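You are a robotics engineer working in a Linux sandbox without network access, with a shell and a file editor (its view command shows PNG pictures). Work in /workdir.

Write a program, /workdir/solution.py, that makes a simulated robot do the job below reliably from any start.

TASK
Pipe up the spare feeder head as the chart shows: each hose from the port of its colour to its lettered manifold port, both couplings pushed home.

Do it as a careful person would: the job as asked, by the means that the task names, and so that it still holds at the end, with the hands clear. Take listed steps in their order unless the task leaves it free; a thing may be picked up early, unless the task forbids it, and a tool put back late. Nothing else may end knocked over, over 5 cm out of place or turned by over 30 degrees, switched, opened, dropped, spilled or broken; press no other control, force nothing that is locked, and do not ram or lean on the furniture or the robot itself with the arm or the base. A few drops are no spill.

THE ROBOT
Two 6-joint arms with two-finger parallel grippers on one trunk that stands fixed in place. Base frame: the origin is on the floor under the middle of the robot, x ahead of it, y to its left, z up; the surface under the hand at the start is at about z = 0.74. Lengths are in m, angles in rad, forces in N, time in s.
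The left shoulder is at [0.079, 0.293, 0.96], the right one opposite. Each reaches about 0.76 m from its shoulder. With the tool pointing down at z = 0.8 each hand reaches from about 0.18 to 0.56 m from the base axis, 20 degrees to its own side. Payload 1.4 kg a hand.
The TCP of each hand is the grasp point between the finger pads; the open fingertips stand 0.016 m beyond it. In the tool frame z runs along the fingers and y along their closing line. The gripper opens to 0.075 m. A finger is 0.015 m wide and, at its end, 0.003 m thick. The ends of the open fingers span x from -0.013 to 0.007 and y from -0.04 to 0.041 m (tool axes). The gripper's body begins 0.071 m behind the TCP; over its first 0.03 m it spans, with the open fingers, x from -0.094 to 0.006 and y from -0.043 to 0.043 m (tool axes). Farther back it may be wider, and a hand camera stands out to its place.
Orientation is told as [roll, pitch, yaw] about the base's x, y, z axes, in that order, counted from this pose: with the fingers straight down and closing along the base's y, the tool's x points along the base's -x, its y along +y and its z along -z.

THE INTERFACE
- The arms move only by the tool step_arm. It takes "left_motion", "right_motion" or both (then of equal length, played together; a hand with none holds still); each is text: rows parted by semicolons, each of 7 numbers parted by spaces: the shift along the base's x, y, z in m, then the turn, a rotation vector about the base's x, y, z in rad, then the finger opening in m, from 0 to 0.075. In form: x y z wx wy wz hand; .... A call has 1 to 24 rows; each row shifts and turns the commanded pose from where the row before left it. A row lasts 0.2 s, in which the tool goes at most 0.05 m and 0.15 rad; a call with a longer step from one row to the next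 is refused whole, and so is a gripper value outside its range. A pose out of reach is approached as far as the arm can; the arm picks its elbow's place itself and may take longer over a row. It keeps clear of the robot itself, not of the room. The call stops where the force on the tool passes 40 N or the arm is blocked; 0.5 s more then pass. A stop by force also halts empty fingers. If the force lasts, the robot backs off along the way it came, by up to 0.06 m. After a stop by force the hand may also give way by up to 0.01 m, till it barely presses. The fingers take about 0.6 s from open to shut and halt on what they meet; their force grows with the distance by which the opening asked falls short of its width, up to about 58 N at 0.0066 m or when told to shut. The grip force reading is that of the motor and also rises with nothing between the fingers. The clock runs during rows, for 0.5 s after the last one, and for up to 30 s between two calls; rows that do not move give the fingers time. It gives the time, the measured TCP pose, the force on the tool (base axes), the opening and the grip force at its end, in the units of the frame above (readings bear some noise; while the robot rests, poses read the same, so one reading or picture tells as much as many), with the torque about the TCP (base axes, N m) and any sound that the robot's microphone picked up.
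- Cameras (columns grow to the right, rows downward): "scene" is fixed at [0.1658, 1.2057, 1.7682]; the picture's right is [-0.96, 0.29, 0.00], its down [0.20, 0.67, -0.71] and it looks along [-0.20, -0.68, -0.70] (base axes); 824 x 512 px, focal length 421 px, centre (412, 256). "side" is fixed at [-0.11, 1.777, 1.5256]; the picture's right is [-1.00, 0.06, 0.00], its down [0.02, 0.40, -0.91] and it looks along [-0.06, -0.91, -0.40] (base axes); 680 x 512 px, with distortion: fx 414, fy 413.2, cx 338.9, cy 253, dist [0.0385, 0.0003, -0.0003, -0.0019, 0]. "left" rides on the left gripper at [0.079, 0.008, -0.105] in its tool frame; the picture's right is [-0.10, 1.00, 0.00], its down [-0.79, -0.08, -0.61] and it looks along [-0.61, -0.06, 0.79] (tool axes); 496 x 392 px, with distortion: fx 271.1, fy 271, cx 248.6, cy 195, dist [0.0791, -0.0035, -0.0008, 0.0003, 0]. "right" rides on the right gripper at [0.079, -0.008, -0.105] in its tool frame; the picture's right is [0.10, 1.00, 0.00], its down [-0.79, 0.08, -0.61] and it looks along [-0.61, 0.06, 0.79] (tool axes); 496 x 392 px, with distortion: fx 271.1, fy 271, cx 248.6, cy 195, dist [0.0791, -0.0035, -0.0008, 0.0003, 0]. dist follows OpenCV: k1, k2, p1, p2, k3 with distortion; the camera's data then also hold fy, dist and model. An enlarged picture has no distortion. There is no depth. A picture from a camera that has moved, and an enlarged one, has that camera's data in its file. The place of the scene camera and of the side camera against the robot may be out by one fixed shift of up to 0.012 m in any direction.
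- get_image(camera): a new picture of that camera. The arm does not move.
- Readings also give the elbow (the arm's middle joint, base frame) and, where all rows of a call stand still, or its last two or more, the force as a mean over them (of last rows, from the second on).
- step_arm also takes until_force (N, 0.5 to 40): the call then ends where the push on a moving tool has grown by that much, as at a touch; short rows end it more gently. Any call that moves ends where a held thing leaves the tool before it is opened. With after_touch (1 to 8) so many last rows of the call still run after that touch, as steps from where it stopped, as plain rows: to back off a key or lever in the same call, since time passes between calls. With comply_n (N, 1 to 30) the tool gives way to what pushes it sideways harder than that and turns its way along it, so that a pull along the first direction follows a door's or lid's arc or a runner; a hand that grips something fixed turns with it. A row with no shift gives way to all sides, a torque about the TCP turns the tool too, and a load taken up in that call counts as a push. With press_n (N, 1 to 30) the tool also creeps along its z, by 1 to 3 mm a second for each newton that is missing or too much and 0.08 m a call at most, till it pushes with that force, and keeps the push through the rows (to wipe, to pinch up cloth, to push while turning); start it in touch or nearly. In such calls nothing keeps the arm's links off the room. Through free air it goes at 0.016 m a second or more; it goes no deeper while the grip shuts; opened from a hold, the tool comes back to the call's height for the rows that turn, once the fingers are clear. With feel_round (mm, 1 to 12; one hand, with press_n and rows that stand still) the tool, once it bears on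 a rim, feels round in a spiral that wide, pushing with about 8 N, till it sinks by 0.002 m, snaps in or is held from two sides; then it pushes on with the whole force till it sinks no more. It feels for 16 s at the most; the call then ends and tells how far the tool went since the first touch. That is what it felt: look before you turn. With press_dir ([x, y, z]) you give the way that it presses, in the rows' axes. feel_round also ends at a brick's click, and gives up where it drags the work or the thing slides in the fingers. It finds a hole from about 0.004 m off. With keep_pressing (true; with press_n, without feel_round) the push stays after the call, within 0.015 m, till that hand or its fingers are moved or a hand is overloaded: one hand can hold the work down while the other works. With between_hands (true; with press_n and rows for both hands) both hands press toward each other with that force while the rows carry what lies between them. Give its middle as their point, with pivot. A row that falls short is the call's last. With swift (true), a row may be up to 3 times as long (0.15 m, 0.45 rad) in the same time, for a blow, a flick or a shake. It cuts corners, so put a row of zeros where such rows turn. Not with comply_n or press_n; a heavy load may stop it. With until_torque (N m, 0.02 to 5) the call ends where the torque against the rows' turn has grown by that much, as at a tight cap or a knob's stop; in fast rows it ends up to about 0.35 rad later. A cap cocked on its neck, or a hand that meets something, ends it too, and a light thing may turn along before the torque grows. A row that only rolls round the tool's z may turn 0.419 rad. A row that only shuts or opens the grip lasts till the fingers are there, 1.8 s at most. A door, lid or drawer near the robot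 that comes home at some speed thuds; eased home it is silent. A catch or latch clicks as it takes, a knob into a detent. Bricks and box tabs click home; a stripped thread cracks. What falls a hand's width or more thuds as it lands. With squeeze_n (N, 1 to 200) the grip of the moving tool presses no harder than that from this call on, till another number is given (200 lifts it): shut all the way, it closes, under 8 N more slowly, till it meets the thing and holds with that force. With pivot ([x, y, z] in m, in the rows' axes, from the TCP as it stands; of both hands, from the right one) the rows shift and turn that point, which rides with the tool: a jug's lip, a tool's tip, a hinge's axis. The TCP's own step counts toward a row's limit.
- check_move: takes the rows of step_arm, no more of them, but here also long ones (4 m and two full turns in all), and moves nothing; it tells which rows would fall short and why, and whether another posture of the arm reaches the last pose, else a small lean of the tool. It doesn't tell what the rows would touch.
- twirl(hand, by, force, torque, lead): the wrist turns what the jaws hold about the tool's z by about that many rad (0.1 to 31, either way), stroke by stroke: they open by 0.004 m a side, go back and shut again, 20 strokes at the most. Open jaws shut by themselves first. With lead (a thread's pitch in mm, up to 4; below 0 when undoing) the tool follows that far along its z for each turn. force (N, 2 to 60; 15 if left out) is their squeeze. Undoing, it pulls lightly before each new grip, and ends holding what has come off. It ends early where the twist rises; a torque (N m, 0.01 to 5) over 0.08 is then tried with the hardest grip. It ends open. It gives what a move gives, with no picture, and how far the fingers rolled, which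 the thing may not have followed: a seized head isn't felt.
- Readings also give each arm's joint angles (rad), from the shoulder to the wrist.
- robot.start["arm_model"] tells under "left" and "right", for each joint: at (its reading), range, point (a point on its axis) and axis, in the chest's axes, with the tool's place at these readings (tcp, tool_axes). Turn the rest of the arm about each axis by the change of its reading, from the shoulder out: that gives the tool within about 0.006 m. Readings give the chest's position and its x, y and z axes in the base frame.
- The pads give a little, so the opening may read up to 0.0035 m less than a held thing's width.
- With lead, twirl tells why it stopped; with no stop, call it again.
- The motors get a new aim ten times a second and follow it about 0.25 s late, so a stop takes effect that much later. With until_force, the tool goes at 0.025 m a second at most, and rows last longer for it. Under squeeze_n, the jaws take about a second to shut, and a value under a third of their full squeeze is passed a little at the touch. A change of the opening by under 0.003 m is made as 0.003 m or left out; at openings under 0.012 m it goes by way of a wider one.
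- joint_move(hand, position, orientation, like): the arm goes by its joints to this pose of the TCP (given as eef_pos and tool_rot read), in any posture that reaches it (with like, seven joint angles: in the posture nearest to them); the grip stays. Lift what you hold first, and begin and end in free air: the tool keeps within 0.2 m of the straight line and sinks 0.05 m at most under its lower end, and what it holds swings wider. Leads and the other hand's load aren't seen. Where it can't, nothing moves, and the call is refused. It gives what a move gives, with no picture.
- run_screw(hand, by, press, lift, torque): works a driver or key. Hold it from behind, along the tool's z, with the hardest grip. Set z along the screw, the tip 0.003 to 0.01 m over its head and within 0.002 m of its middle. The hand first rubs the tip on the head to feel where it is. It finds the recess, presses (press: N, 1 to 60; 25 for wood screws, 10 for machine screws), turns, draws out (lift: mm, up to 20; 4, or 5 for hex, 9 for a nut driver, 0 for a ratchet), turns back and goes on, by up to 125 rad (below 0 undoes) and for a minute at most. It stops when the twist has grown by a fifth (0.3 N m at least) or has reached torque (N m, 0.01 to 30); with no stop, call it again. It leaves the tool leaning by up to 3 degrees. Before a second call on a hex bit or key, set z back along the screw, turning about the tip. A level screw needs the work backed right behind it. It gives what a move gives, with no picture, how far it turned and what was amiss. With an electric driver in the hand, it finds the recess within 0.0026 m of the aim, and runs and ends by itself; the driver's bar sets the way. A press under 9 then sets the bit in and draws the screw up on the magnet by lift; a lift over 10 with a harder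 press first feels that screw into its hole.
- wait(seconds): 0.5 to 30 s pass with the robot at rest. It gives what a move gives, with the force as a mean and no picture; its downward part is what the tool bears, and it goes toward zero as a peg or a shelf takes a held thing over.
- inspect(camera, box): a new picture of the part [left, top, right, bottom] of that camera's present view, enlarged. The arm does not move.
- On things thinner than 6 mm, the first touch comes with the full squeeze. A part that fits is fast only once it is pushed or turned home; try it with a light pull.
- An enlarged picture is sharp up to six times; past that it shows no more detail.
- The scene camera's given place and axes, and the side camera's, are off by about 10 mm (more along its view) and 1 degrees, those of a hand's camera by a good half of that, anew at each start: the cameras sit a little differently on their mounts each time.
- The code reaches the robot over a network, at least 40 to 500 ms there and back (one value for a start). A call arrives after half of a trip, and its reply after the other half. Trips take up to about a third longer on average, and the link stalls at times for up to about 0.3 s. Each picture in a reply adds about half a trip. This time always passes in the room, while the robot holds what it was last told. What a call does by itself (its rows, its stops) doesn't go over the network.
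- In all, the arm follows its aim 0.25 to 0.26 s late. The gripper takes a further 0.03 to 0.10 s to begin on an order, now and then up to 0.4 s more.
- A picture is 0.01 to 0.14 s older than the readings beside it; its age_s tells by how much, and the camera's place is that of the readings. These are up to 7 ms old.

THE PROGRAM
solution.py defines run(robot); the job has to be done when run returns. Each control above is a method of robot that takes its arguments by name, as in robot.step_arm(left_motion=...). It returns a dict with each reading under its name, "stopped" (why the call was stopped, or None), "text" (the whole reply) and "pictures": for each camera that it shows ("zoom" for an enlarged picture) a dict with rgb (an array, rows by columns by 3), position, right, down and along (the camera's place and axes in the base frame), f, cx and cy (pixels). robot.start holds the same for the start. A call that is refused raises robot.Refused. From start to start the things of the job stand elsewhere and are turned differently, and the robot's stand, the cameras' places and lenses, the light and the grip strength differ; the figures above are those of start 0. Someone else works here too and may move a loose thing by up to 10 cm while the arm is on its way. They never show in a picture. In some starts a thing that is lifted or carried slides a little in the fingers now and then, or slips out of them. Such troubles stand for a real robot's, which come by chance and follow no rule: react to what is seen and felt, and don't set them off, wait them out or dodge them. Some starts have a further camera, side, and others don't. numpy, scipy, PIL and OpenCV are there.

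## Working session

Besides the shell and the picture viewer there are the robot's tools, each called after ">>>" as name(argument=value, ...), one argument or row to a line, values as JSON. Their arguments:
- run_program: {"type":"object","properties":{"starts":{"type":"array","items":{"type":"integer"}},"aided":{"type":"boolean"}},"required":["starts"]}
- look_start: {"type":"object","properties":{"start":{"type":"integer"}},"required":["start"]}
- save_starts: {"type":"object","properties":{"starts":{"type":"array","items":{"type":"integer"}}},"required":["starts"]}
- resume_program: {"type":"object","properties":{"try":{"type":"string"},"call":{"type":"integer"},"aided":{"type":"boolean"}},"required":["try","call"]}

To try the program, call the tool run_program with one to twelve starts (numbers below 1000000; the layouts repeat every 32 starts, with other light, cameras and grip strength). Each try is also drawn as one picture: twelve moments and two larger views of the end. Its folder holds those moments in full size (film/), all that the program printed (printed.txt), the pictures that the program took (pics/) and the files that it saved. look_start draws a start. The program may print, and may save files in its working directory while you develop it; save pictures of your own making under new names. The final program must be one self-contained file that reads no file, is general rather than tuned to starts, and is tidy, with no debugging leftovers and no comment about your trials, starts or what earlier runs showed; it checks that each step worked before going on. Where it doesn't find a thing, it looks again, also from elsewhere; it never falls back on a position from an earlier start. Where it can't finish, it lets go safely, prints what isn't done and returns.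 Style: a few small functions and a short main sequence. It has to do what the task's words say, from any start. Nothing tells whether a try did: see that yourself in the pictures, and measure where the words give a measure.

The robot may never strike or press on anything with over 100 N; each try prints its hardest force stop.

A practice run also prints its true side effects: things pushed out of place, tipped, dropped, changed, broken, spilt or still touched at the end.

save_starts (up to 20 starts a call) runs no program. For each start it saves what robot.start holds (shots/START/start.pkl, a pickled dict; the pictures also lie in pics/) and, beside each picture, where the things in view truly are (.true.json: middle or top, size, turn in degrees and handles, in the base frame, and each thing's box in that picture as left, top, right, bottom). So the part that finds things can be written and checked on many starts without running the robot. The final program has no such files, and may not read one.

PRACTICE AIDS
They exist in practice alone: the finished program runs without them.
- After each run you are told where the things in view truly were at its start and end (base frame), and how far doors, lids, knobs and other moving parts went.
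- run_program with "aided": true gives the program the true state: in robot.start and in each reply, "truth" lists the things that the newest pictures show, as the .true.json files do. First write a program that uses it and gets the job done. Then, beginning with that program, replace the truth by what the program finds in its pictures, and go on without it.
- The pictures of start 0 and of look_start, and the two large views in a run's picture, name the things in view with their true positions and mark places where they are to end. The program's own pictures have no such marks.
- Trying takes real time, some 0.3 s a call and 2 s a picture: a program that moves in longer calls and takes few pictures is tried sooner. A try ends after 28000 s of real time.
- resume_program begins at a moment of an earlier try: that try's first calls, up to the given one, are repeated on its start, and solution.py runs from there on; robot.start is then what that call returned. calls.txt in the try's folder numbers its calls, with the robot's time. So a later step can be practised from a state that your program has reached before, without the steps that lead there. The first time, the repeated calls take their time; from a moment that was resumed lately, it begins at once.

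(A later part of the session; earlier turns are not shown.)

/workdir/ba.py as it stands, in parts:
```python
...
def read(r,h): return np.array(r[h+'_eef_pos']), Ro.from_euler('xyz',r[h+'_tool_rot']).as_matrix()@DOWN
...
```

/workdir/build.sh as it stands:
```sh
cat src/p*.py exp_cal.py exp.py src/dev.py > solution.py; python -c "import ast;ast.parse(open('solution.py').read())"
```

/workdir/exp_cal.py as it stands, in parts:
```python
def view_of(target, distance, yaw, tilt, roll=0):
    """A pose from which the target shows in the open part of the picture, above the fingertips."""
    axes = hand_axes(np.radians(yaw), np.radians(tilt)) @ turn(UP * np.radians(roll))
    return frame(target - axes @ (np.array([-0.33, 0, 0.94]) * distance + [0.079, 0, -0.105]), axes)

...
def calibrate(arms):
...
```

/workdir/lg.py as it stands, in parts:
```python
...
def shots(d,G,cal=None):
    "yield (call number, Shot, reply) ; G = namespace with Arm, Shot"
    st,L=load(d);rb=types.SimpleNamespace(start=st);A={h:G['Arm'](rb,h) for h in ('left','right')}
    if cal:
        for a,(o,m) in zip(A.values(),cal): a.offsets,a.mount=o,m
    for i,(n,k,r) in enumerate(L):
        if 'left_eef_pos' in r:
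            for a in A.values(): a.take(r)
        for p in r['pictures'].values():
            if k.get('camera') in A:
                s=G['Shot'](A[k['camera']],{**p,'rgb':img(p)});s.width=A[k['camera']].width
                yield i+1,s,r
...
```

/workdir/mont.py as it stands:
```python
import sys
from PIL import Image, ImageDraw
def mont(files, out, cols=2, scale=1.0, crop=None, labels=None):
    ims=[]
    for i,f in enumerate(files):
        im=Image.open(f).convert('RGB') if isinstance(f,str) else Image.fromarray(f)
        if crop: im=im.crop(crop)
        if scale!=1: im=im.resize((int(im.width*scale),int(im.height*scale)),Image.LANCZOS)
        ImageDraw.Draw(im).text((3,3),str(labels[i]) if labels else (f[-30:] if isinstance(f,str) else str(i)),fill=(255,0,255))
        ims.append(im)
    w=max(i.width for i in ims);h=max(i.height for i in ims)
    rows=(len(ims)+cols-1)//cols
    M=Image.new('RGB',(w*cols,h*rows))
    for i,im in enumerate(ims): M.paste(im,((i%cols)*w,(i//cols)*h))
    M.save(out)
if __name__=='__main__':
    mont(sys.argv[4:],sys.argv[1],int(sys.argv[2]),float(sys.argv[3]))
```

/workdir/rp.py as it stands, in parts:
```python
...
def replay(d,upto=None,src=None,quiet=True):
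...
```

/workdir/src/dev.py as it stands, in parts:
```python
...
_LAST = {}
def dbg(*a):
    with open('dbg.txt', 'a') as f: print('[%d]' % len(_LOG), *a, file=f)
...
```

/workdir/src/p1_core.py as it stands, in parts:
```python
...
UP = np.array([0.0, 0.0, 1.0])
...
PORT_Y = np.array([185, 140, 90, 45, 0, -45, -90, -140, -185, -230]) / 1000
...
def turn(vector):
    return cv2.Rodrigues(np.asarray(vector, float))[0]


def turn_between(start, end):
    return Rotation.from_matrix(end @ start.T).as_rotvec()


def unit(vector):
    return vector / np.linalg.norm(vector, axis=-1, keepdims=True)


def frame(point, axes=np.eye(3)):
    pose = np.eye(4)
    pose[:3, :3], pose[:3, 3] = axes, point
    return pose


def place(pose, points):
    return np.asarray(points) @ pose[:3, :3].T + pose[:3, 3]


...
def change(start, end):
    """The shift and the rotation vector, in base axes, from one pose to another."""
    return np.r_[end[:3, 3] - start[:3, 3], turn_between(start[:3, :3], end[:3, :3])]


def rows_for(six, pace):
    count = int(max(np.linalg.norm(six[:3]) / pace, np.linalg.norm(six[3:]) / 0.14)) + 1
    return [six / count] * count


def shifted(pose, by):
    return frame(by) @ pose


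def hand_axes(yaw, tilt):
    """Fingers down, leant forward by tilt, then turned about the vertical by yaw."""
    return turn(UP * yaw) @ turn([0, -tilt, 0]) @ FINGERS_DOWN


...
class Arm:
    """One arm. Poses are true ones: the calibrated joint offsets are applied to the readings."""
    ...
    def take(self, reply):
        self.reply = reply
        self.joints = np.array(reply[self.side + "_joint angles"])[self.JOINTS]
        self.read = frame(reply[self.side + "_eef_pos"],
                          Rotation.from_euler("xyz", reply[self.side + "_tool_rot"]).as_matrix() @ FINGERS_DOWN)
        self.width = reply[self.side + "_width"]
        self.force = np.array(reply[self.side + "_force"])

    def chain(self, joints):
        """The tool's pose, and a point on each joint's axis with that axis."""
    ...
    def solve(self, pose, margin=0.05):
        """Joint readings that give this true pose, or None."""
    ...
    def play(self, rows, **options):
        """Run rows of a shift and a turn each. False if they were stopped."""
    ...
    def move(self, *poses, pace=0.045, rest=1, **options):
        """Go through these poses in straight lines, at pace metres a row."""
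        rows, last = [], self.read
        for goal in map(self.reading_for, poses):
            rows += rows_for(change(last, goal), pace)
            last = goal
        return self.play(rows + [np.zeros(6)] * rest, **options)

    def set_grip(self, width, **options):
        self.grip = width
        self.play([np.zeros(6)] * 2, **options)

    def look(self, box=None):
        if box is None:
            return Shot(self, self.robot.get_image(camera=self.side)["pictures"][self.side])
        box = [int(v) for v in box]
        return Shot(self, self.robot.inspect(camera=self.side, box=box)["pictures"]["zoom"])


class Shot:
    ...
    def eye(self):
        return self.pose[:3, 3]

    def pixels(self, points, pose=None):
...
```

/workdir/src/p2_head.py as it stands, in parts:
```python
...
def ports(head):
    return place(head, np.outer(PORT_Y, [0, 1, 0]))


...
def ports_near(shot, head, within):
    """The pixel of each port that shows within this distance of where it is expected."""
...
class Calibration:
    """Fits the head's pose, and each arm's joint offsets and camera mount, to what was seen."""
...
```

```bash
cd /workdir && ls runs && sed -n '/^def view_of/,/DEV ONLY/p' runs/010_start14/solution.py && tail -30 runs/010_start14/dbg.txt | cut -c1-220
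```

```text
003_start0
004_start14
004_start21
004_start8
005_start0
005_start1
005_start2
005_start7
006_start10
006_start12
006_start14
006_start3
006_start5
006_start9
007_start14
008_start14
009_start14
010_start14
011_start16
011_start19
011_start22
011_start27
011_start4
011_start7
def view_of(target, distance, yaw, tilt, roll=0):
    """A pose from which the target shows in the open part of the picture, above the fingertips."""
    axes = hand_axes(np.radians(yaw), np.radians(tilt)) @ turn(UP * np.radians(roll))
    return frame(target - axes @ (np.array([-0.33, 0, 0.94]) * distance + [0.079, 0, -0.105]), axes)

def home(arm): return frame([0.22, 0.46 if arm.side=='left' else -0.46, 0.98], hand_axes(0.7 if arm.side=='left' else -0.7, 0.1))

def touch(arm, cal, x, y, tilt, grip):
    arm.grip = grip
    axes = hand_axes(0, np.radians(tilt))
    arm.move(frame([x, y, 0.80], axes), frame([x, y, 0.770], axes), rest=2)
    z0 = arm.read[2, 3]
    arm.move(frame([x, y, 0.745], axes), pace=0.002, rest=0, until_force=4)
    dbg('touch', arm.side, tilt, grip, arm.pose[:3, 3], arm.read[:3, 3], arm.force, arm.reply['stopped'])
    arm.move(frame([x, y, 0.80], axes))

def calibrate(arms):
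    cal = Calibration(arms)
    left, right = arms; later = []
    right.move(home(right))
    for arm in arms:
        arm.grip = WIDE
        y = 0.16 if arm is left else 0.0
        arm.move(frame([0.29, y, 0.95], hand_axes(0, 0.1)), frame([0.29, y, 0.87], hand_axes(0, 0)))
        shot = arm.look([115, 50, 385, 215])
        arm.set_grip(0.03); arm.play([np.zeros(6)] * 3); arm.look([115, 50, 385, 215]); dbg(arm.width)
        arm.set_grip(0.0); arm.play([np.zeros(6)] * 3); later.append((shot, fingertip_pixels(shot, arm.look([115, 50, 385, 215]))))
        if arm is left:
            arm.move(frame([0.32, 0.19, 0.95], hand_axes(0, 0.44)))
            shot = arm.look()
            cal.head, seen = search_head(shot); dbg('head', cal.head[:3, 3], list(seen))
            cal.add(shot, seen)
        views = [(0,.30,0,25,0), (-.12,.27,-25,25,0), (0.08,.22,0,38,0), (0.08,.26,25,28,0), (0,.28,0,35,50), (0,.28,0,35,-50), (-.15,.22,0,33,0), (-.1,.28,-25,35,-60), (0.1,.34,0,15,0)] if arm is left else \
                [(-.15,.28,10,25,0), (-.18,.22,0,38,0), (-.18,.28,10,35,50), (-.18,.28,10,35,-45), (-.2, .28,-20,25,0), (-.12,.27,30,30,0), (-.15,.34,10,15,0)]
        for y, d, yaw, tilt, roll in views:
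            pose = view_of(place(cal.head, [0, y, 0]), d, yaw, tilt, roll)
            if arm.solve(pose) is None: dbg('no reach', y, d, yaw, tilt); continue
            ok = arm.move(pose)
            shot = arm.look()
            head, seen = search_head(shot)
            if len(seen) >= 4:
                cal.add(shot, seen)
            dbg(arm.side, ok, pose[:3, 3], list(seen), cal.head[:3, 3], np.degrees(arm.offsets), arm.mount)
        y = cal.head[1, 3] - (0 if arm is left else 0.15)
        arm.move(frame([0.33, y, 0.86], hand_axes(0, 0)))
        touch(arm, cal, 0.36, y, 0, 0.03)
        touch(arm, cal, 0.40, y, 25, 0.03)
        arm.move(frame([0.33, y, 0.92], hand_axes(0, 0)), home(arm))
    cal.tips += later; cal.fit()
    return cal


def truth(robot, name):
    r = robot.get_image(camera='scene')
    return [(t['centre'], t['yaw'], t['tilt']) for t in r['truth'] if t['name'] == name]

def zoom_at(arm, point, half):
    sh = Shot(arm, arm.robot.get_image(camera=arm.side)['pictures'][arm.side])
    u, v = sh.pixels(np.array(point))
    return arm.look([max(0, u - half), max(0, v - half * .8), min(496, u + half), min(392, v + half * .8)])

def miss(arm, goal):
    now = arm.pose
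    return np.r_[goal[:3, 3] - now[:3, 3], turn_between(now[:3, :3], goal[:3, :3])]

def sound(arm): return [l for l in arm.reply['text'].split('\n') if 'sound' in l or 'click' in l], arm.reply['stopped']

def run(robot):
    arms = left, right = [Arm(robot, 'left'), Arm(robot, 'right')]
    cal = calibrate(arms)
    yaw = np.radians(-10)
    c = frame([0.412, 0.304, 0.748], turn(UP * yaw)) @ frame([0.002, -0.003, 0])
    ax = hand_axes(0, np.radians(30))
    hold = frame(np.array([-0.0235, 0, -0.0075]) - ax @ [0.0065, 0, 0.015], ax)
    g = c @ hold
    left.grip = 0.04
    left.move(shifted(g, UP * 0.12), shifted(g, UP * 0.04), rest=2)
    left.move(shifted(g, UP * 0.006), pace=0.012, rest=1)
    left.play([miss(left, g), np.zeros(6)])
    dbg('at', miss(left, g) * 1000, left.force)
    left.set_grip(0.0)
    dbg('shut', left.width, left.force, miss(left, g) * 1000)
    inhand = np.linalg.inv(left.pose) @ c
    port = cal.head @ frame([0, PORT_Y[2], 0])
    def at(gap): return port @ frame([-gap, 0, 0]) @ np.linalg.inv(inhand)
    def rep(name):
        m = np.linalg.inv(port) @ left.pose @ inhand
        dbg(name, m[:3, 3] * 1000, np.degrees(turn_between(np.eye(3), m[:3, :3])).round(1), 'F', left.force, 'lag', (left.aim[:3, 3] - left.read[:3, 3]) * 1000, np.degrees(turn_between(left.read[:3, :3], left.aim[:3, :3])).round(1), sound(left))
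    left.move(shifted(g, UP * 0.06), shifted(at(0.045), UP * 0.03), at(0.04), rest=2)
    rep('standoff')
    p = port[:3, 3]
    right.take(left.reply)
    right.move(frame([0.25, -0.1, 0.95], hand_axes(0.6, 0.3)), view_of(p + [-0.015, 0, 0], 0.28, 80, 42), rest=2)
    Z = np.zeros(6)
    def line_up(off):
        left.move(shifted(at(0.036), off), pace=0.01)
        for gap in (0.028, 0.023, 0.019):
            left.play([miss(left, shifted(at(gap), off)) / 2] * 2 + [Z])
        rep(('lined', off * 1000))
    sh = right.look(); u, v = sh.pixels(p + [-0.018, 0, 0.0])
    for dy, dz in [(0, 2), (0, 0), (0, 4), (1.5, 2), (-1.5, 2)]:
        off = np.array([0, dy, dz]) / 1000
        line_up(off)
        for k in range(4):
            m = miss(left, shifted(at(0), off)); m[0] = 0.004
            left.play([m / 2] * 2 + [Z]); rep('    %d' % k)
        left.look([190, 100, 320, 204]); right.look([u - 40, v - 32, u + 40, v + 32])
        dbg([(t['centre'], t['yaw'], t['tilt']) for t in _LAST['truth'] if t['name'] == 'red coupling' and t['centre'][2] > 0.76])
        left.move(shifted(at(0.02), off), pace=0.005)


# ================= DEV ONLY
[79]     0 [-16.5279   0.7491   2.1139] [0.  0.4 0.3] F [-1.5  1.   0.9] lag [ 1.7514 -0.6253  3.1457] [-0.4 -0.2 -0.3] ([], None)
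[80]     1 [-15.4003   1.7529   1.4678] [0.2 0.8 0.3] F [-7.1  0.1  6.5] lag [ 4.5514 -2.2359  3.3591] [-0.6 -1.  -0.5] ([], None)
[81]     2 [-15.2909   0.9918   0.3075] [0.1 0.7 0.1] F [-5.4  0.1  6.9] lag [ 8.4514 -3.1254  4.7523] [-0.7 -1.7 -0.7] ([], None)
[82]     3 [-14.9449   0.6874   0.3447] [0.1 1.1 0.1] F [-8.5  1.   7.2] lag [12.0514 -3.7359  5.9528] [-0.8 -2.8 -0.7] ([], None)
[84] [([0.454, 0.262, 0.778], -90.0, 91)]
[89] ('lined', array([0., 0., 0.])) [-19.4998   0.0213  -1.2495] [ 0.  -0.1  0.2] F [-1.1  0.3  0.2] lag [ 0.8628 -0.9157  4.082 ] [-0.6  0.5 -0.3] ([], None)
[90]     0 [-16.4895   0.3672   0.6359] [-0.1  0.7  0.1] F [-0.9 -0.2  0.1] lag [ 1.7628 -1.2197  3.1781] [-0.5 -0.1 -0.5] ([], None)
[91]     1 [-16.2067   0.0861  -0.3907] [0.1 0.7 0.1] F [-3.3  1.3  4.1] lag [ 5.4628 -1.2357  3.2487] [-0.7 -0.9 -0.5] ([], None)
[92]     2 [-15.8583   0.7676  -1.4743] [0.1 1.  0.1] F [-6.9  0.2  8.2] lag [ 9.0628 -1.968   4.3239] [-0.8 -1.9 -0.6] ([], None)
[93]     3 [-15.7473   0.7287  -1.9516] [ 0.1  0.9 -0.1] F [-7.2  0.9  9.1] lag [12.9628 -2.6818  5.8857] [-0.9 -2.8 -0.5] ([], None)
[95] [([0.454, 0.262, 0.777], -90.0, 94)]
[100] ('lined', array([0., 0., 4.])) [-21.1617  -0.8362   4.1232] [-0.2  0.  -0.1] F [-0.9  0.6  0.5] lag [ 1.3577 -1.8934  3.048 ] [-0.1  0.4 -0.5] ([], None)
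[101]     0 [-16.979   -1.3176   3.4093] [ 0.2  0.2 -0.2] F [0.1 0.4 0.9] lag [ 1.1577 -0.5896  3.5224] [-0.3  0.2 -0.3] ([], None)
[102]     1 [-16.5066   0.3347   2.2291] [ 0.2  0.9 -0. ] F [-2.6  0.2 -0.3] lag [ 4.5577 -0.927   4.9432] [-0.5 -0.7 -0.2] ([], None)
[103]     2 [-16.0421   0.6262   2.8443] [-0.1  1.2  0. ] F [-4.5 -0.4  0.2] lag [ 8.0577 -1.5382  5.6264] [-0.3 -1.9 -0.2] ([], None)
[104]     3 [-16.1103  -0.747    1.9389] [ 0.   0.9 -0.2] F [-2.6  0.6  0.5] lag [12.1577 -0.8582  7.2705] [-0.3 -2.8 -0. ] ([], None)
[106] [([0.453, 0.261, 0.78], -90.0, 94)]
[111] ('lined', array([0. , 1.5, 2. ])) [-18.5632   1.7552   2.0231] [-0.3 -0.  -0. ] F [-1.9  0.  -0.1] lag [-0.0447 -1.2027  3.0741] [-0.2  0.4 -0.7] ([], None)
[112]     0 [-16.5534   1.5687   1.8914] [-0.1  0.6 -0.1] F [-1.7  0.4  0.8] lag [ 1.8553 -1.2826  2.9518] [-0.1 -0.1 -0.6] ([], None)
[113]     1 [-14.9854   0.6039   0.2085] [ 0.   0.7 -0.3] F [-1.6 -0.2  0.8] lag [ 4.2553 -0.4744  4.4195] [-0.1 -0.8 -0.3] ([], None)
[114]     2 [-14.665    1.1335   0.2669] [ 0.1  0.6 -0.3] F [-0.2  0.2 -0.2] lag [ 7.9553 -0.1877  5.9225] [-0.3 -1.3 -0.1] ([], None)
[115]     3 [-13.1153   1.3824  -0.189 ] [ 0.2  0.9 -0.2] F [-4.1  0.3 -0.2] lag [10.3553 -0.0977  7.719 ] [-0.5 -2.2  0.1] ([], None)
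[117] [([0.456, 0.263, 0.778], -90.0, 94)]
[122] ('lined', array([ 0. , -1.5,  2. ])) [-19.9492  -1.364    2.0871] [-0.1 -0.2  0.2] F [-1.   0.5  1.5] lag [ 0.8735 -0.2672  3.4343] [-0.6  0.5 -0.4] ([], None)
[123]     0 [-17.0612  -1.3267   2.077 ] [-0.3  0.6  0.1] F [-1.1 -0.7  0.5] lag [ 1.8735 -0.399   3.1396] [-0.4 -0.1 -0.5] ([], None)
[124]     1 [-16.6947  -0.9901   1.0422] [-0.1  0.7 -0.1] F [-1.3 -0.7  0.5] lag [ 5.4735 -0.9464  3.8125] [-0.3 -0.8 -0.4] ([], None)
[125]     2 [-16.3329  -1.7764  -1.2538] [ 0.1  0.9 -0.2] F [-3.6  0.1  0.5] lag [ 9.0735 -0.6784  6.6768] [-0.4 -1.7 -0.2] ([], None)
[126]     3 [-16.0594  -0.6577  -1.2887] [ 0.1  1.  -0.1] F [-3.5  0.3 -1.3] lag [12.7735 -1.5437  9.5641] [-0.5 -2.6 -0.2] ([], None)
[128] [([0.453, 0.26, 0.777], -90.0, 94)]
[129] real 174 cpu 24
```

View /workdir/start0/pics/000_scene.png

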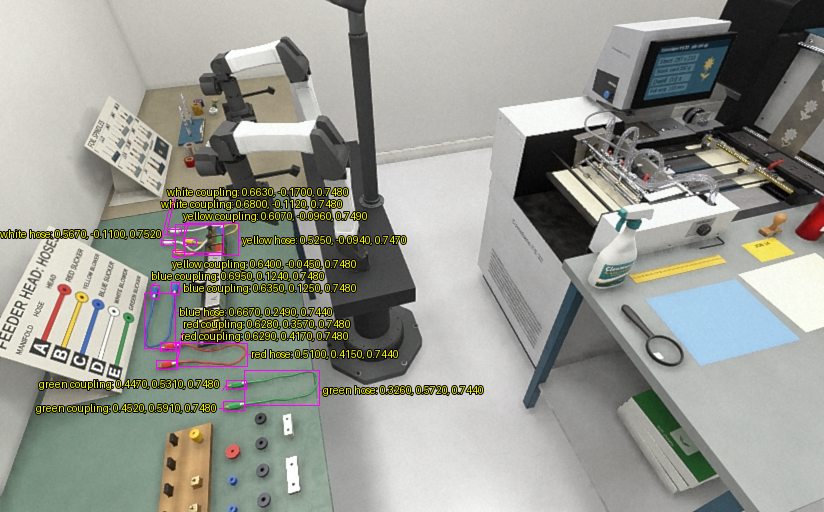

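```bash
cd /workdir && cp exp.py exp_survey.py && cat > exp.py <<'EOF'
Calibration.survey = lambda cal, arm: None
K = np.array([300, 300, 300, 14, 14, 14.])
Z = np.zeros(6)
def give(arm, force, at):
    pose, points, axes = arm.chain(arm.joints)
    torque = np.einsum('ij,ij->i', np.cross(at - points, force), axes)
    return change(pose, arm.chain(arm.joints + torque / K)[0])

def sound(arm): return [l for l in arm.reply['text'].split('\n') if 'sound' in l or 'click' in l], arm.reply['stopped']

def run(robot):
    arms = left, right = [Arm(robot, 'left'), Arm(robot, 'right')]
    cal = calibrate(arms)
    yaw = np.radians(-10)
    c = frame([0.412, 0.304, 0.748], turn(UP * yaw)) @ frame([0.002, -0.003, 0])
    ax = hand_axes(0, np.radians(30))
    hold = frame(np.array([-0.0235, 0, -0.0075]) - ax @ [0.0065, 0, 0.015], ax)
    g = c @ hold
    left.grip = 0.04
    left.move(shifted(g, UP * 0.15), shifted(g, UP * 0.04), rest=2)
    left.move(shifted(g, UP * 0.006), pace=0.012, rest=1)
    left.move(g)
    left.set_grip(0.0)
    inhand = np.linalg.inv(left.pose) @ c
    port = cal.head @ frame([0, PORT_Y[2], 0])
    def at(gap): return port @ frame([-gap, 0, 0]) @ np.linalg.inv(inhand)
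    def now(): return np.linalg.inv(port) @ left.pose @ inhand
    def rep(name):
        m = now()
        dbg(name, (m[:3, 3] * 1000).round(1), np.degrees(turn_between(np.eye(3), m[:3, :3])).round(1), 'F', left.force, sound(left))
    left.move(shifted(g, UP * 0.06), shifted(at(0.045), UP * 0.03), at(0.04), rest=2)
    p = port[:3, 3]
    right.take(left.reply)
    right.move(frame([0.25, -0.1, 0.95], hand_axes(0.6, 0.3)), view_of(p + [-0.015, 0, 0], 0.28, 80, 42), rest=2)
    sh = right.look(); u, v = sh.pixels(p + [-0.018, 0, 0.0])
    rep('standoff')
    def see():
        right.look([u - 40, v - 32, u + 40, v + 32])
        dbg([(t['centre'], t['yaw'], t['tilt']) for t in _LAST['truth'] if t['name'] == 'red coupling' and t['centre'][2] > 0.76])
    left.look([190, 100, 320, 204]); see()
    for dy, dz in [(1, 1.5), (0, 1.5), (2, 1.5), (-1, 1.5)]:
        off = np.array([0, dy, dz]) / 1000
        left.move(shifted(at(0.028), off), pace=0.01)
        for gap in (0.022, 0.018): left.move(shifted(at(gap), off), pace=0.004)
        rep(('lined', dy, dz))
        for k in range(4):
            m = change(left.pose, shifted(at(0), off)); m[0] = 0.003; m[2] = -0.0003; m[3:] = 0
            left.play([m / 2] * 2 + [Z]); rep('    %d' % k)
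            if now()[0, 3] > -0.0145: break
        else:
            left.play([np.r_[-0.012, 0, 0, 0, 0, 0]]); continue
        break
    see()
    last = Z
    for F in (3, 6, 9, 12, 15, 18, 21, 24, 27):
        new = give(left, np.array([F, 0, 0.]), place(left.pose @ inhand, [0.01, 0, 0]))
        left.play(rows_for(new - last, 0.005) + [Z]); last = new
        rep(('push', F))
        if F % 6 == 0: see()
        if now()[0, 3] > -0.003: break
    see()
    left.play(rows_for(-last, 0.01) + [Z]); rep('eased'); see()
    pull = give(left, np.array([-5, 0, 0.]), place(left.pose @ inhand, [0.01, 0, 0]))
    left.play(rows_for(pull, 0.005) + [Z]); rep('pull'); see()
    left.play(rows_for(-pull, 0.01) + [Z]); rep('eased')
    left.set_grip(0.035); rep('open'); see()
    left.move(shifted(left.pose, [-0.02, 0, 0.05])); see()
EOF
sh build.sh
```

```text
(no output)
```

>>> run_program(
  starts=[14],
  aided=true,
)

```text
start 14: the program ran to its end; ended at 133 s after 94 calls; force stops 1, the hardest at 51 N; side effects: none; picture: runs/012_start14/film.png
truly, at the start (base frame, m): green hose middle [0.402, 0.536, 0.744]; green coupling middle [0.525, 0.569, 0.748], turned -89.0 degrees; green coupling middle [0.526, 0.509, 0.748], turned -89.0 degrees; red hose middle [0.295, 0.355, 0.744]; red coupling middle [0.423, 0.363, 0.748], turned -100.0 degrees; red coupling middle [0.412, 0.304, 0.748], turned -100.0 degrees; blue hose middle [0.625, 0.292, 0.744]; blue coupling middle [0.651, 0.168, 0.748], turned 178.0 degrees; blue coupling middle [0.591, 0.169, 0.748], turned 178.0 degrees; yellow hose middle [0.34, -0.167, 0.744]; yellow coupling middle [0.442, -0.09, 0.748], turned -67.0 degrees; yellow coupling middle [0.465, -0.145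, 0.748], turned -67.0 degrees; white hose middle [0.569, -0.218, 0.744]; white coupling middle [0.673, -0.144, 0.748], turned -68.0 degrees; white coupling middle [0.695, -0.199, 0.748], turned -68.0 degrees; end cone middle [0.483, -0.605, 0.751], turned -90.0 degrees
truly, at the end (base frame, m): green hose middle [0.402, 0.536, 0.744]; green coupling middle [0.525, 0.569, 0.748], turned -89.0 degrees; green coupling middle [0.526, 0.509, 0.748], turned -89.0 degrees; red hose middle [0.287, 0.304, 0.744]; red coupling middle [0.415, 0.347, 0.748], turned -83.0 degrees; red coupling middle [0.407, 0.267, 0.748], turned -90.0 degrees; blue hose middle [0.625, 0.292, 0.744]; blue coupling middle [0.651, 0.168, 0.748], turned 178.0 degrees; blue coupling middle [0.591, 0.169, 0.748], turned 178.0 degrees; yellow hose middle [0.34, -0.167, 0.744]; yellow coupling middle [0.442, -0.09, 0.748], turned -67.0 degrees; yellow coupling middle [0.465, -0.145, 0.748], turned -67.0 degrees; white hose middle [0.569, -0.218, 0.744]; white coupling middle [0.673, -0.144, 0.748], turned -68.0 degrees; white coupling middle [0.695, -0.199, 0.748], turned -68.0 degrees; hose chart middle [0.808, 0.155, 0.873], turned -94.0 degrees
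```

```bash
cd /workdir && tail -n +12 runs/012_start14/dbg.txt | cut -c1-200; python lg.py 012 38 100 5 0.6
```

```text
[36] standoff [-43.4   0.   -1.7] [-0.4  0.3 -0.3] F [0.2 0.  0.7] ([], None)
[38] [([0.429, 0.261, 0.778], -90.0, 90)]
[41] ('lined', 1, 1.5) [-18.1   1.8   0.9] [-0.   0.1  0.3] F [-1.6 -0.7 -0.2] ([], None)
[42]     0 [-17.5   0.6   1. ] [-0.   0.7  0.1] F [-1.7  0.2 -0.1] ([], None)
[43]     1 [-17.3   0.6   0. ] [ 0.2  1.5 -0. ] F [-5.8  1.1  5.1] ([], None)
[44]     2 [-17.    1.6  -1.8] [0.3 2.1 0. ] F [-6.9  1.2  6. ] ([], None)
[45]     3 [-17.    1.5  -2.4] [ 0.4  2.7 -0. ] F [-7.4  0.4  4.5] ([], None)
[49] ('lined', 0, 1.5) [-19.6  -0.8  -0.2] [ 0.1  0.4 -0.1] F [-2.5 -0.1  0.5] ([], None)
[50]     0 [-19.2   0.4  -1.4] [ 0.2  0.8 -0. ] F [-1.8 -0.9 -0.5] ([], None)
[51]     1 [-17.6   1.1  -2.5] [0.4 1.1 0.2] F [-2.1 -0.3 -0.5] ([], None)
[52]     2 [-16.6   1.3  -2.6] [0.4 1.4 0.1] F [-4.9 -0.1  1.2] ([], None)
[53]     3 [-16.5   0.5  -3.2] [0.5 2.2 0. ] F [-6.3  0.   5.3] ([], None)
[57] ('lined', 2, 1.5) [-19.2   2.2   0.9] [-0.3  0.2  0. ] F [-1.2  0.4  0.5] ([], None)
[58]     0 [-18.9   2.1  -0.2] [-0.3  0.8  0. ] F [-3.7 -0.3  0.5] ([], None)
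[59]     1 [-18.8   1.6  -0.8] [-0.2  1.3 -0.1] F [-2.9 -0.7  0.3] ([], None)
[60]     2 [-17.2   2.2  -3. ] [-0.2  1.3  0. ] F [-2.4  0.4  0.4] ([], None)
[61]     3 [-16.    2.2  -2.8] [-0.2  2.  -0.1] F [-5.8 -0.3  2.2] ([], None)
[65] ('lined', -1, 1.5) [-19.4  -1.6   0.9] [ 0.3  0.5 -0.1] F [-2.5 -0.2  0.6] ([], None)
[66]     0 [-19.3  -1.4   0.3] [ 0.3  0.9 -0. ] F [-2.6  0.7 -0.1] ([], None)
[67]     1 [-19.   -1.8  -0.7] [ 0.4  1.6 -0. ] F [-2.1  0.1 -0.2] ([], None)
[68]     2 [-18.8  -0.6  -2.8] [0.4 2.2 0.2] F [-4.2  0.1  1.1] ([], None)
[69]     3 [-17.    1.3  -2.8] [0.8 2.4 0.4] F [-3.   0.4 -0.6] ([], None)
[71] [([0.453, 0.262, 0.781], -90.0, 95)]
[72] ('push', 3) [-18.4   0.7   0.7] [0.3 0.4 0.5] F [-4.6  0.3 -2.1] ([], None)
[73] ('push', 6) [-17.5   0.5   1.5] [0.3 0.2 0.5] F [-6.   0.6 -1.4] ([], None)
[74] [([0.453, 0.261, 0.781], -89.0, 95)]
[75] ('push', 9) [-17.    0.4   1.3] [ 0.4 -0.2  0.5] F [-7.7  0.   1.1] ([], None)
[76] ('push', 12) [-15.7   1.1   2.6] [ 0.4 -0.5  0.7] F [-9.8  0.2  0.5] ([], None)
[77] [([0.453, 0.261, 0.781], -89.0, 95)]
[78] ('push', 15) [-15.    1.6   3.2] [ 0.4 -0.6  0.8] F [-12.8   1.   -5.1] ([], None)
[79] ('push', 18) [-14.    1.4   3.9] [ 0.5 -0.8  0.8] F [-11.   -0.1  -5. ] ([], None)
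[80] [([0.453, 0.261, 0.782], -89.0, 95)]
[81] ('push', 21) [-13.1   1.9   4.9] [ 0.3 -0.9  1. ] F [-15.6   0.8  -3.8] ([], None)
[82] ('push', 24) [-23.9   1.4  -1.1] [0.5 1.7 0.7] F [ 0.   0.  -0.7] ([], 'stopped in row 4 (left hand): the arm was blocked; the commanded pose is now the measured one')
[83] [([0.453, 0.261, 0.782], -89.0, 95)]
[84] ('push', 27) [-17.7   1.6   1.9] [0.1 0.2 0.7] F [-4.4 -0.6 -2.7] ([], None)
[85] [([0.453, 0.261, 0.782], -89.0, 95)]
[86] eased [-60.3   5.4 -36.9] [ 2.9 12.7  0.3] F [ 0.1 -0.3  6. ] ([], 'stopped in row 13 (left hand): the force on the tool passed its limit at 51 N (the readings are from after the stop); the comma
[87] []
[88] pull [-70.    4.5 -37.6] [ 2.9 14.5 -0.1] F [ 2.4 -0.8  9.3] ([], None)
[89] []
[90] eased [-67.1   4.  -36.2] [ 3.  14.1 -0.1] F [ 0.1 -0.3  4.3] ([], None)
[91] open [-67.5   7.  -36. ] [ 4.  13.9  0.1] F [0.  1.5 3.2] ([], None)
[92] []
[94] []
[94] real 217 cpu 10
```

View /workdir/v/a.png

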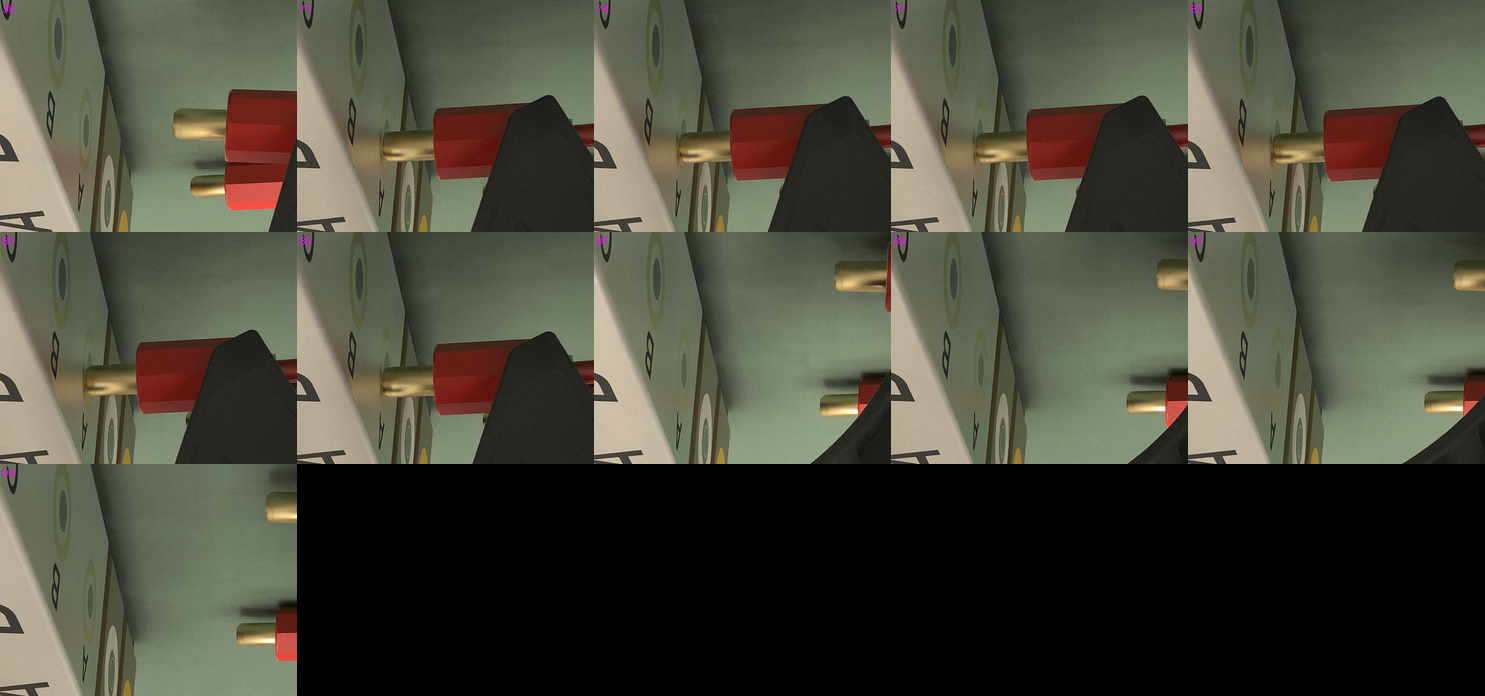

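```bash
cd /workdir
python - <<'EOF'
s=open('exp.py').read()
i=s.index("    rep('standoff')")
s=s[:i]+'''    rep('standoff')
    def fine(pose, q):
        q = q.copy()
        for _ in range(4):
            t, pts, axes = left.chain(q)
            q += np.linalg.solve(np.vstack([np.cross(axes, t[:3, 3] - pts).T, axes.T]), change(t, pose))
        return q
    q0 = fine(left.read, left.joints); qc = q0.copy()
    step = np.radians([.08, .08, .08, .2, .2, .2])
    for k in [-8] + [1] * 12 + [-1] * 12 + [4, 4, 4, -4, -4, -4]:
        new = qc + step * k
        left.play([change(left.chain(qc)[0], left.chain(new)[0])]); qc = new
        dbg(k, np.degrees(qc - q0)[[0, 3]].round(2), np.degrees(fine(left.read, left.joints) - q0).round(2), left.force)
'''
open('exp1.py','w').write(open('exp.py').read());open('exp.py','w').write(s)
EOF
sh build.sh; echo "012_start14 36" > replay.txt; sed -n 30,38p runs/012_start14/calls.txt | cut -c1-100
```

```text
30 53.2 s step_arm
31 55.0 s step_arm
32 56.1 s step_arm
33 57.4 s step_arm
34 59.5 s step_arm
35 64.1 s step_arm
36 64.3 s get_image
37 64.6 s inspect
38 64.9 s inspect
```

>>> resume_program(
  try="012_start14",
  call=36,
  aided=true,
)

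```text
start 14: the program ran to its end; ended at 102 s after 31 calls; force stops 0; side effects: red hose b is still touched; picture: runs/013_start14/film.png
truly, at the start (base frame, m): green hose middle [0.402, 0.536, 0.744]; green coupling middle [0.525, 0.569, 0.748], turned -89.0 degrees; green coupling middle [0.526, 0.509, 0.748], turned -89.0 degrees; red hose middle [0.295, 0.355, 0.744]; red coupling middle [0.423, 0.363, 0.748], turned -100.0 degrees; red coupling middle [0.412, 0.304, 0.748], turned -100.0 degrees; blue hose middle [0.625, 0.292, 0.744]; blue coupling middle [0.651, 0.168, 0.748], turned 178.0 degrees; blue coupling middle [0.591, 0.169, 0.748], turned 178.0 degrees; yellow hose middle [0.34, -0.167, 0.744]; yellow coupling middle [0.442, -0.09, 0.748], turned -67.0 degrees; yellow coupling middle [0.465, -0.145, 0.748], turned -67.0 degrees; white hose middle [0.569, -0.218, 0.744]; white coupling middle [0.673, -0.144, 0.748], turned -68.0 degrees; white coupling middle [0.695, -0.199, 0.748], turned -68.0 degrees; end cone middle [0.483, -0.605, 0.751], turned -90.0 degrees
truly, at the end (base frame, m): green hose middle [0.402, 0.536, 0.744]; green coupling middle [0.525, 0.569, 0.748], turned -89.0 degrees; green coupling middle [0.526, 0.509, 0.748], turned -89.0 degrees; red hose middle [0.315, 0.293, 0.754]; red coupling middle [0.428, 0.36, 0.748], turned -76.0 degrees; red coupling middle [0.444, 0.261, 0.788], turned -91.0 degrees; blue hose middle [0.625, 0.292, 0.744]; blue coupling middle [0.651, 0.168, 0.748], turned 178.0 degrees; blue coupling middle [0.591, 0.169, 0.748], turned 178.0 degrees; yellow hose middle [0.34, -0.167, 0.744]; yellow coupling middle [0.442, -0.09, 0.748], turned -67.0 degrees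; yellow coupling middle [0.465, -0.145, 0.748], turned -67.0 degrees; white hose middle [0.569, -0.218, 0.744]; white coupling middle [0.673, -0.144, 0.748], turned -68.0 degrees; white coupling middle [0.695, -0.199, 0.748], turned -68.0 degrees; hose chart middle [0.808, 0.155, 0.873], turned -94.0 degrees
```

```bash
cd /workdir && tail -n 33 runs/013_start14/dbg.txt | cut -c1-200
```

```text
[36] standoff [-43.4   0.   -1.7] [-0.4  0.3 -0.3] F [0.2 0.  0.7] ([], None)
[37] -8 [-0.64 -1.6 ] [-0.5  -0.25 -0.68 -1.38 -0.92 -0.83] [-0.5 -0.3 -1.1]
[38] 1 [-0.56 -1.4 ] [-0.6  -0.25 -0.75 -1.53 -0.85 -0.78] [ 0.  -0.1 -0.4]
[39] 1 [-0.48 -1.2 ] [-0.58 -0.16 -0.85 -1.52 -0.88 -0.81] [-1.5 -0.1  0.5]
[40] 1 [-0.4 -1. ] [-0.52 -0.19 -1.07 -0.86 -0.83 -0.83] [ 0.  -0.2 -0.2]
[41] 1 [-0.32 -0.8 ] [-0.28 -0.19 -0.95 -0.53 -0.46 -0.5 ] [-0.1  0.4  0.9]
[42] 1 [-0.24 -0.6 ] [-0.02 -0.14 -1.1   0.01 -0.05 -0.2 ] [-1.3  0.1  0.6]
[43] 1 [-0.16 -0.4 ] [-0.02 -0.12 -0.73 -0.14 -0.01 -0.09] [-0.6  0.4 -1.9]
[44] 1 [-0.08 -0.2 ] [-0.03  0.   -0.83  0.14  0.07  0.02] [-2.   0.3 -0.4]
[45] 1 [-0.  0.] [ 0.23  0.15 -0.89  0.5   0.38  0.28] [-1.9  0.6  0. ]
[46] 1 [0.08 0.2 ] [ 0.24  0.22 -0.63  0.4   0.36  0.3 ] [-0.5 -0.6  0.2]
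[47] 1 [0.16 0.4 ] [ 0.46  0.55 -0.8   0.69  1.03  0.97] [-0.7  0.7  0.3]
[48] 1 [0.24 0.6 ] [ 0.43  0.55 -0.81  0.95  1.15  0.96] [-1.5  0.2 -0.5]
[49] 1 [0.32 0.8 ] [ 0.63  0.43 -0.55  1.02  1.4   1.16] [ 0.5  0.9 -0.1]
[50] -1 [0.24 0.6 ] [ 0.68  0.46 -0.67  1.11  1.43  1.2 ] [-0.2 -0.1  0.3]
[51] -1 [0.16 0.4 ] [ 0.46  0.49 -0.62  0.91  1.36  1.15] [ 0.7  0.3 -0.5]
[52] -1 [0.08 0.2 ] [ 0.52  0.47 -1.14  1.21  1.31  1.18] [ 0.1 -0.3  0. ]
[53] -1 [-0.  0.] [ 0.38  0.28 -1.01  0.88  1.08  0.88] [-0.9 -0.8 -1.3]
[54] -1 [-0.08 -0.2 ] [ 0.21  0.33 -1.33  0.94  0.79  0.62] [ 0.4  0.3 -1.2]
[55] -1 [-0.16 -0.4 ] [ 0.17  0.2  -1.11  0.27  0.44  0.54] [0.3 0.2 0.4]
[56] -1 [-0.24 -0.6 ] [ 0.01  0.23 -1.52  0.24  0.35  0.47] [-0.4 -0.4 -0.4]
[57] -1 [-0.32 -0.8 ] [-0.07  0.01 -1.37  0.03  0.05  0.28] [0.1 0.  0.6]
[58] -1 [-0.4 -1. ] [-0.26  0.03 -1.39 -0.05 -0.22  0.12] [-0.5 -1.1 -1.9]
[59] -1 [-0.48 -1.2 ] [-0.26 -0.   -1.4  -0.67 -0.37 -0.03] [-0.6  0.3 -0.4]
[60] -1 [-0.56 -1.4 ] [-0.7  -0.02 -1.57 -0.7  -0.82 -0.41] [ 0.3 -0.4  0.6]
[61] -1 [-0.64 -1.6 ] [-0.71 -0.02 -1.96 -0.62 -0.9  -0.78] [-0.8 -0.8 -0.8]
[62] 4 [-0.32 -0.8 ] [-0.39  0.02 -1.45 -0.36 -0.47 -0.45] [0.2 0.1 0.6]
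[63] 4 [0. 0.] [ 0.04  0.22 -1.33  0.58  0.41  0.24] [-0.1  0.6  0. ]
[64] 4 [0.32 0.8 ] [ 0.34  0.45 -0.64  1.13  0.87  1.06] [-0.1  0.5  0.1]
[65] -4 [0. 0.] [ 0.3   0.23 -0.78  0.77  0.74  0.71] [-0.1 -0.4  0.6]
[66] -4 [-0.32 -0.8 ] [-0.15  0.04 -1.45  0.52 -0.2   0.  ] [ 0.  -1.  -1.4]
[67] -4 [-0.64 -1.6 ] [-0.64  0.06 -1.86 -0.5  -0.87 -0.75] [-0.1  0.6 -0.7]
[67] real 67 cpu 9
```

```bash
cd /workdir && cat > t12.py <<'EOF'
from rp import *
G,S,keep,L=replay('013',36)
a=keep['Calibration'].arms[0]
j0=None
for i in range(34,67):
    r=L[i][2]
    if 'left_eef_pos' not in r: continue
    a.take(r)
    if j0 is None: j0=a.joints
    print(i+1,np.degrees(a.joints-j0).round(2),(G['change'](a.chain(a.joints)[0],a.read)*[1000,1000,1000,57.3,57.3,57.3]).round(2))
EOF
python t12.py
```

```text
35 [0. 0. 0. 0. 0. 0.] [-0.58  0.53 -0.18  0.05  0.03  0.01]
37 [-0.52 -0.29 -0.57 -1.43 -0.86 -0.8 ] [ 0.03  0.02  0.15  0.02  0.03 -0.05]
38 [-0.63 -0.29 -0.69 -1.43 -0.86 -0.8 ] [ 0.32  0.01  0.23  0.03 -0.09  0.  ]
39 [-0.52 -0.23 -0.86 -1.43 -0.8  -0.8 ] [-0.29  0.5  -0.32 -0.    0.03  0.03]
40 [-0.52 -0.23 -1.09 -0.8  -0.8  -0.8 ] [-0.38  0.3  -0.22  0.04  0.03 -0.02]
41 [-0.29 -0.23 -0.97 -0.52 -0.4  -0.52] [-0.6   0.15 -0.28  0.01  0.08 -0.01]
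42 [-0.11 -0.11 -0.97 -0.11 -0.06 -0.23] [ 0.01 -0.31  0.5   0.05  0.01 -0.05]
43 [-0.11 -0.23 -0.69 -0.23  0.   -0.11] [-0.82 -0.26 -0.59  0.05  0.19 -0.06]
44 [ 0.    0.   -0.8   0.17  0.23  0.11] [-0.1   0.07  0.14 -0.04 -0.   -0.12]
45 [ 0.29  0.17 -0.86  0.57  0.52  0.29] [ 0.17  0.21  0.37 -0.07 -0.08 -0.01]
46 [ 0.17  0.17 -0.57  0.4   0.4   0.29] [-0.17 -0.27 -0.02  0.01  0.03 -0.06]
47 [ 0.4   0.52 -0.69  0.69  1.03  0.92] [ 0.3  -0.19  0.31  0.01 -0.05 -0.  ]
48 [ 0.4   0.52 -0.69  0.86  1.2   0.97] [ 0.02 -0.04  0.23  0.02  0.04 -0.05]
49 [ 0.69  0.52 -0.57  1.09  1.49  1.2 ] [-0.03  0.4   0.5  -0.02 -0.08 -0.02]
50 [ 0.69  0.52 -0.69  1.26  1.43  1.2 ] [ 0.24  0.28  0.47  0.02 -0.15  0.01]
51 [ 0.4   0.4  -0.57  0.97  1.32  1.09] [-0.07 -0.02 -0.2   0.06  0.    0.02]
52 [ 0.52  0.4  -1.09  1.2   1.32  1.09] [-0.23  0.2  -0.18  0.    0.05  0.08]
53 [ 0.29  0.29 -0.97  0.86  1.03  0.8 ] [-0.26 -0.18  0.19  0.06  0.01  0.01]
54 [ 0.17  0.29 -1.26  0.86  0.8   0.57] [-0.34 -0.   -0.03  0.03  0.08  0.01]
55 [ 0.17  0.17 -1.09  0.29  0.52  0.52] [-0.3   0.07 -0.07 -0.02  0.04 -0.01]
56 [ 0.    0.17 -1.49  0.29  0.4   0.4 ] [-0.17  0.05 -0.14 -0.03  0.02  0.03]
57 [ 0.    0.   -1.38  0.06  0.11  0.29] [-0.35  0.57 -0.07 -0.    0.04  0.04]
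58 [-0.23  0.   -1.38  0.   -0.17  0.11] [-0.14  0.36 -0.02  0.01 -0.    0.02]
59 [-0.29  0.   -1.26 -0.74 -0.4  -0.11] [ 0.3   0.06  0.52  0.02 -0.03  0.07]
60 [-0.69 -0.11 -1.49 -0.63 -0.8  -0.4 ] [ 0.22  0.26 -0.08  0.04 -0.02  0.  ]
61 [-0.69  0.   -1.89 -0.74 -0.86 -0.8 ] [-0.35  0.3   0.19  0.01  0.08  0.03]
62 [-0.4   0.   -1.38 -0.34 -0.4  -0.4 ] [ 0.16  0.02  0.25  0.02 -0.03 -0.08]
63 [ 0.11  0.17 -1.26  0.57  0.52  0.29] [-0.05  0.46  0.01 -0.02  0.04 -0.01]
64 [ 0.29  0.4  -0.69  1.2   0.92  0.97] [-0.64 -0.16 -0.39 -0.02  0.06  0.01]
65 [ 0.29  0.17 -0.69  0.8   0.8   0.69] [ 0.23 -0.02  0.12 -0.02 -0.03 -0.01]
66 [-0.11  0.   -1.38  0.4  -0.06  0.  ] [-0.43  0.14 -0.11 -0.06  0.13 -0.02]
67 [-0.63  0.   -1.78 -0.52 -0.8  -0.8 ] [-0.02  0.08 -0.01 -0.03  0.03  0.03]
```

```bash
cd /workdir && python - <<'EOF'
s=open('exp.py').read()
i=s.index("    def fine(")
s=s[:i]+'''    def tell(name):
        sh = left.look([190, 110, 290, 190]); px = ports_near(sh, cal.head, 0.005)
        seen = [np.linalg.solve(np.transpose([unit(np.r_[(px[k] - sh.centre) / sh.focal, 1] @ sh.pose[:3, :3].T), -port[:3, 1], -port[:3, 2]]), ports(cal.head)[k] - sh.eye)[1:] * 1000 for k in px]
        dbg(name, (now()[:3, 3] * 1000).round(2), np.degrees(turn_between(np.eye(3), now()[:3, :3])).round(2), [p.round(1) for p in px.values()], np.round(seen, 2))
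    left.move(shifted(at(0.04), -UP * 0.002))
    tell('start')
    for k in range(4): left.play([Z]); tell('zero')
    for k in range(5): left.play([np.r_[0, 0.00002, 0, 0, 0, 0]]); tell('tiny')
    for k in range(8): left.play([np.r_[0, 0.0005, 0, 0, 0, 0]]); tell('y+.5')
    for k in range(3): left.play([np.r_[0, -0.0002, 0, 0, 0, 0]] * 5 + [Z] * 3); tell('y-1 slow')
'''
open('exp.py','w').write(s)
EOF
sh build.sh
```

```text
(no output)
```

>>> resume_program(
  try="012_start14",
  call=36,
)

```text
start 14: the program ran to its end; ended at 105 s after 42 calls; force stops 0; side effects: red hose b is still touched; picture: runs/014_start14/film.png
truly, at the start (base frame, m): green hose middle [0.402, 0.536, 0.744]; green coupling middle [0.525, 0.569, 0.748], turned -89.0 degrees; green coupling middle [0.526, 0.509, 0.748], turned -89.0 degrees; red hose middle [0.295, 0.355, 0.744]; red coupling middle [0.423, 0.363, 0.748], turned -100.0 degrees; red coupling middle [0.412, 0.304, 0.748], turned -100.0 degrees; blue hose middle [0.625, 0.292, 0.744]; blue coupling middle [0.651, 0.168, 0.748], turned 178.0 degrees; blue coupling middle [0.591, 0.169, 0.748], turned 178.0 degrees; yellow hose middle [0.34, -0.167, 0.744]; yellow coupling middle [0.442, -0.09, 0.748], turned -67.0 degrees; yellow coupling middle [0.465, -0.145, 0.748], turned -67.0 degrees; white hose middle [0.569, -0.218, 0.744]; white coupling middle [0.673, -0.144, 0.748], turned -68.0 degrees; white coupling middle [0.695, -0.199, 0.748], turned -68.0 degrees; end cone middle [0.483, -0.605, 0.751], turned -90.0 degrees
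truly, at the end (base frame, m): green hose middle [0.402, 0.536, 0.744]; green coupling middle [0.525, 0.569, 0.748], turned -89.0 degrees; green coupling middle [0.526, 0.509, 0.748], turned -89.0 degrees; red hose middle [0.312, 0.302, 0.752]; red coupling middle [0.431, 0.365, 0.748], turned -78.0 degrees; red coupling middle [0.437, 0.263, 0.78], turned -89.0 degrees; blue hose middle [0.625, 0.292, 0.744]; blue coupling middle [0.651, 0.168, 0.748], turned 178.0 degrees; blue coupling middle [0.591, 0.169, 0.748], turned 178.0 degrees; yellow hose middle [0.34, -0.167, 0.744]; yellow coupling middle [0.442, -0.09, 0.748], turned -67.0 degrees; yellow coupling middle [0.465, -0.145, 0.748], turned -67.0 degrees; white hose middle [0.569, -0.218, 0.744]; white coupling middle [0.673, -0.144, 0.748], turned -68.0 degrees; white coupling middle [0.695, -0.199, 0.748], turned -68.0 degrees; hose chart middle [0.808, 0.155, 0.873], turned -94.0 degrees
```

```bash
cd /workdir && tail -n 22 runs/014_start14/dbg.txt | cut -c1-200; python lg.py 014 38 42 3 1
```

```text
[38] start [-40.31  -0.05  -2.61] [-0.14 -0.01  0.31] [] []
[40] zero [-40.21   0.05  -2.61] [-0.14 -0.01  0.31] [] []
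[42] zero [-40.1    0.01  -2.51] [-0.14 -0.01  0.42] [] []
[44] zero [-40.1   -0.04  -2.51] [-0.14 -0.01  0.31] [] []
[46] zero [-40.     0.01  -2.51] [-0.14 -0.01  0.42] [] []
[48] tiny [-40.     0.01  -2.51] [-0.14 -0.01  0.42] [] []
[50] tiny [-39.9    0.01  -2.51] [-0.14 -0.01  0.42] [] []
[52] tiny [-39.9    0.01  -2.51] [-0.14 -0.01  0.42] [] []
[54] tiny [-39.9    0.01  -2.51] [-0.14 -0.01  0.42] [] []
[56] tiny [-39.8    0.01  -2.52] [-0.14 -0.01  0.42] [] []
[58] y+.5 [-38.47   0.02  -1.83] [-0.14 -0.24  0.42] [] []
[60] y+.5 [-37.54   0.32  -1.52] [-0.14 -0.3   0.42] [] []
[62] y+.5 [-36.23   0.68  -0.67] [-0.13 -0.41  0.54] [] []
[64] y+.5 [-36.13   1.46  -0.56] [-0.24 -0.41  0.54] [] []
[66] y+.5 [-35.73   2.39  -0.77] [-0.24 -0.41  0.65] [] []
[68] y+.5 [-36.23   2.54  -0.16] [-0.23 -0.41  0.76] [] []
[70] y+.5 [-35.73   3.28  -0.26] [-0.23 -0.41  0.88] [] []
[72] y+.5 [-35.61   4.64  -0.17] [-0.14 -0.41  1.  ] [] []
[74] y-1 slow [-35.51   3.8    0.13] [-0.13 -0.41  0.88] [] []
[76] y-1 slow [-35.62   3.28  -0.1 ] [-0.14 -0.35  0.83] [] []
[78] y-1 slow [-35.95   0.12  -0.02] [-0.14 -0.3   0.42] [] []
[78] real 80 cpu 11
```

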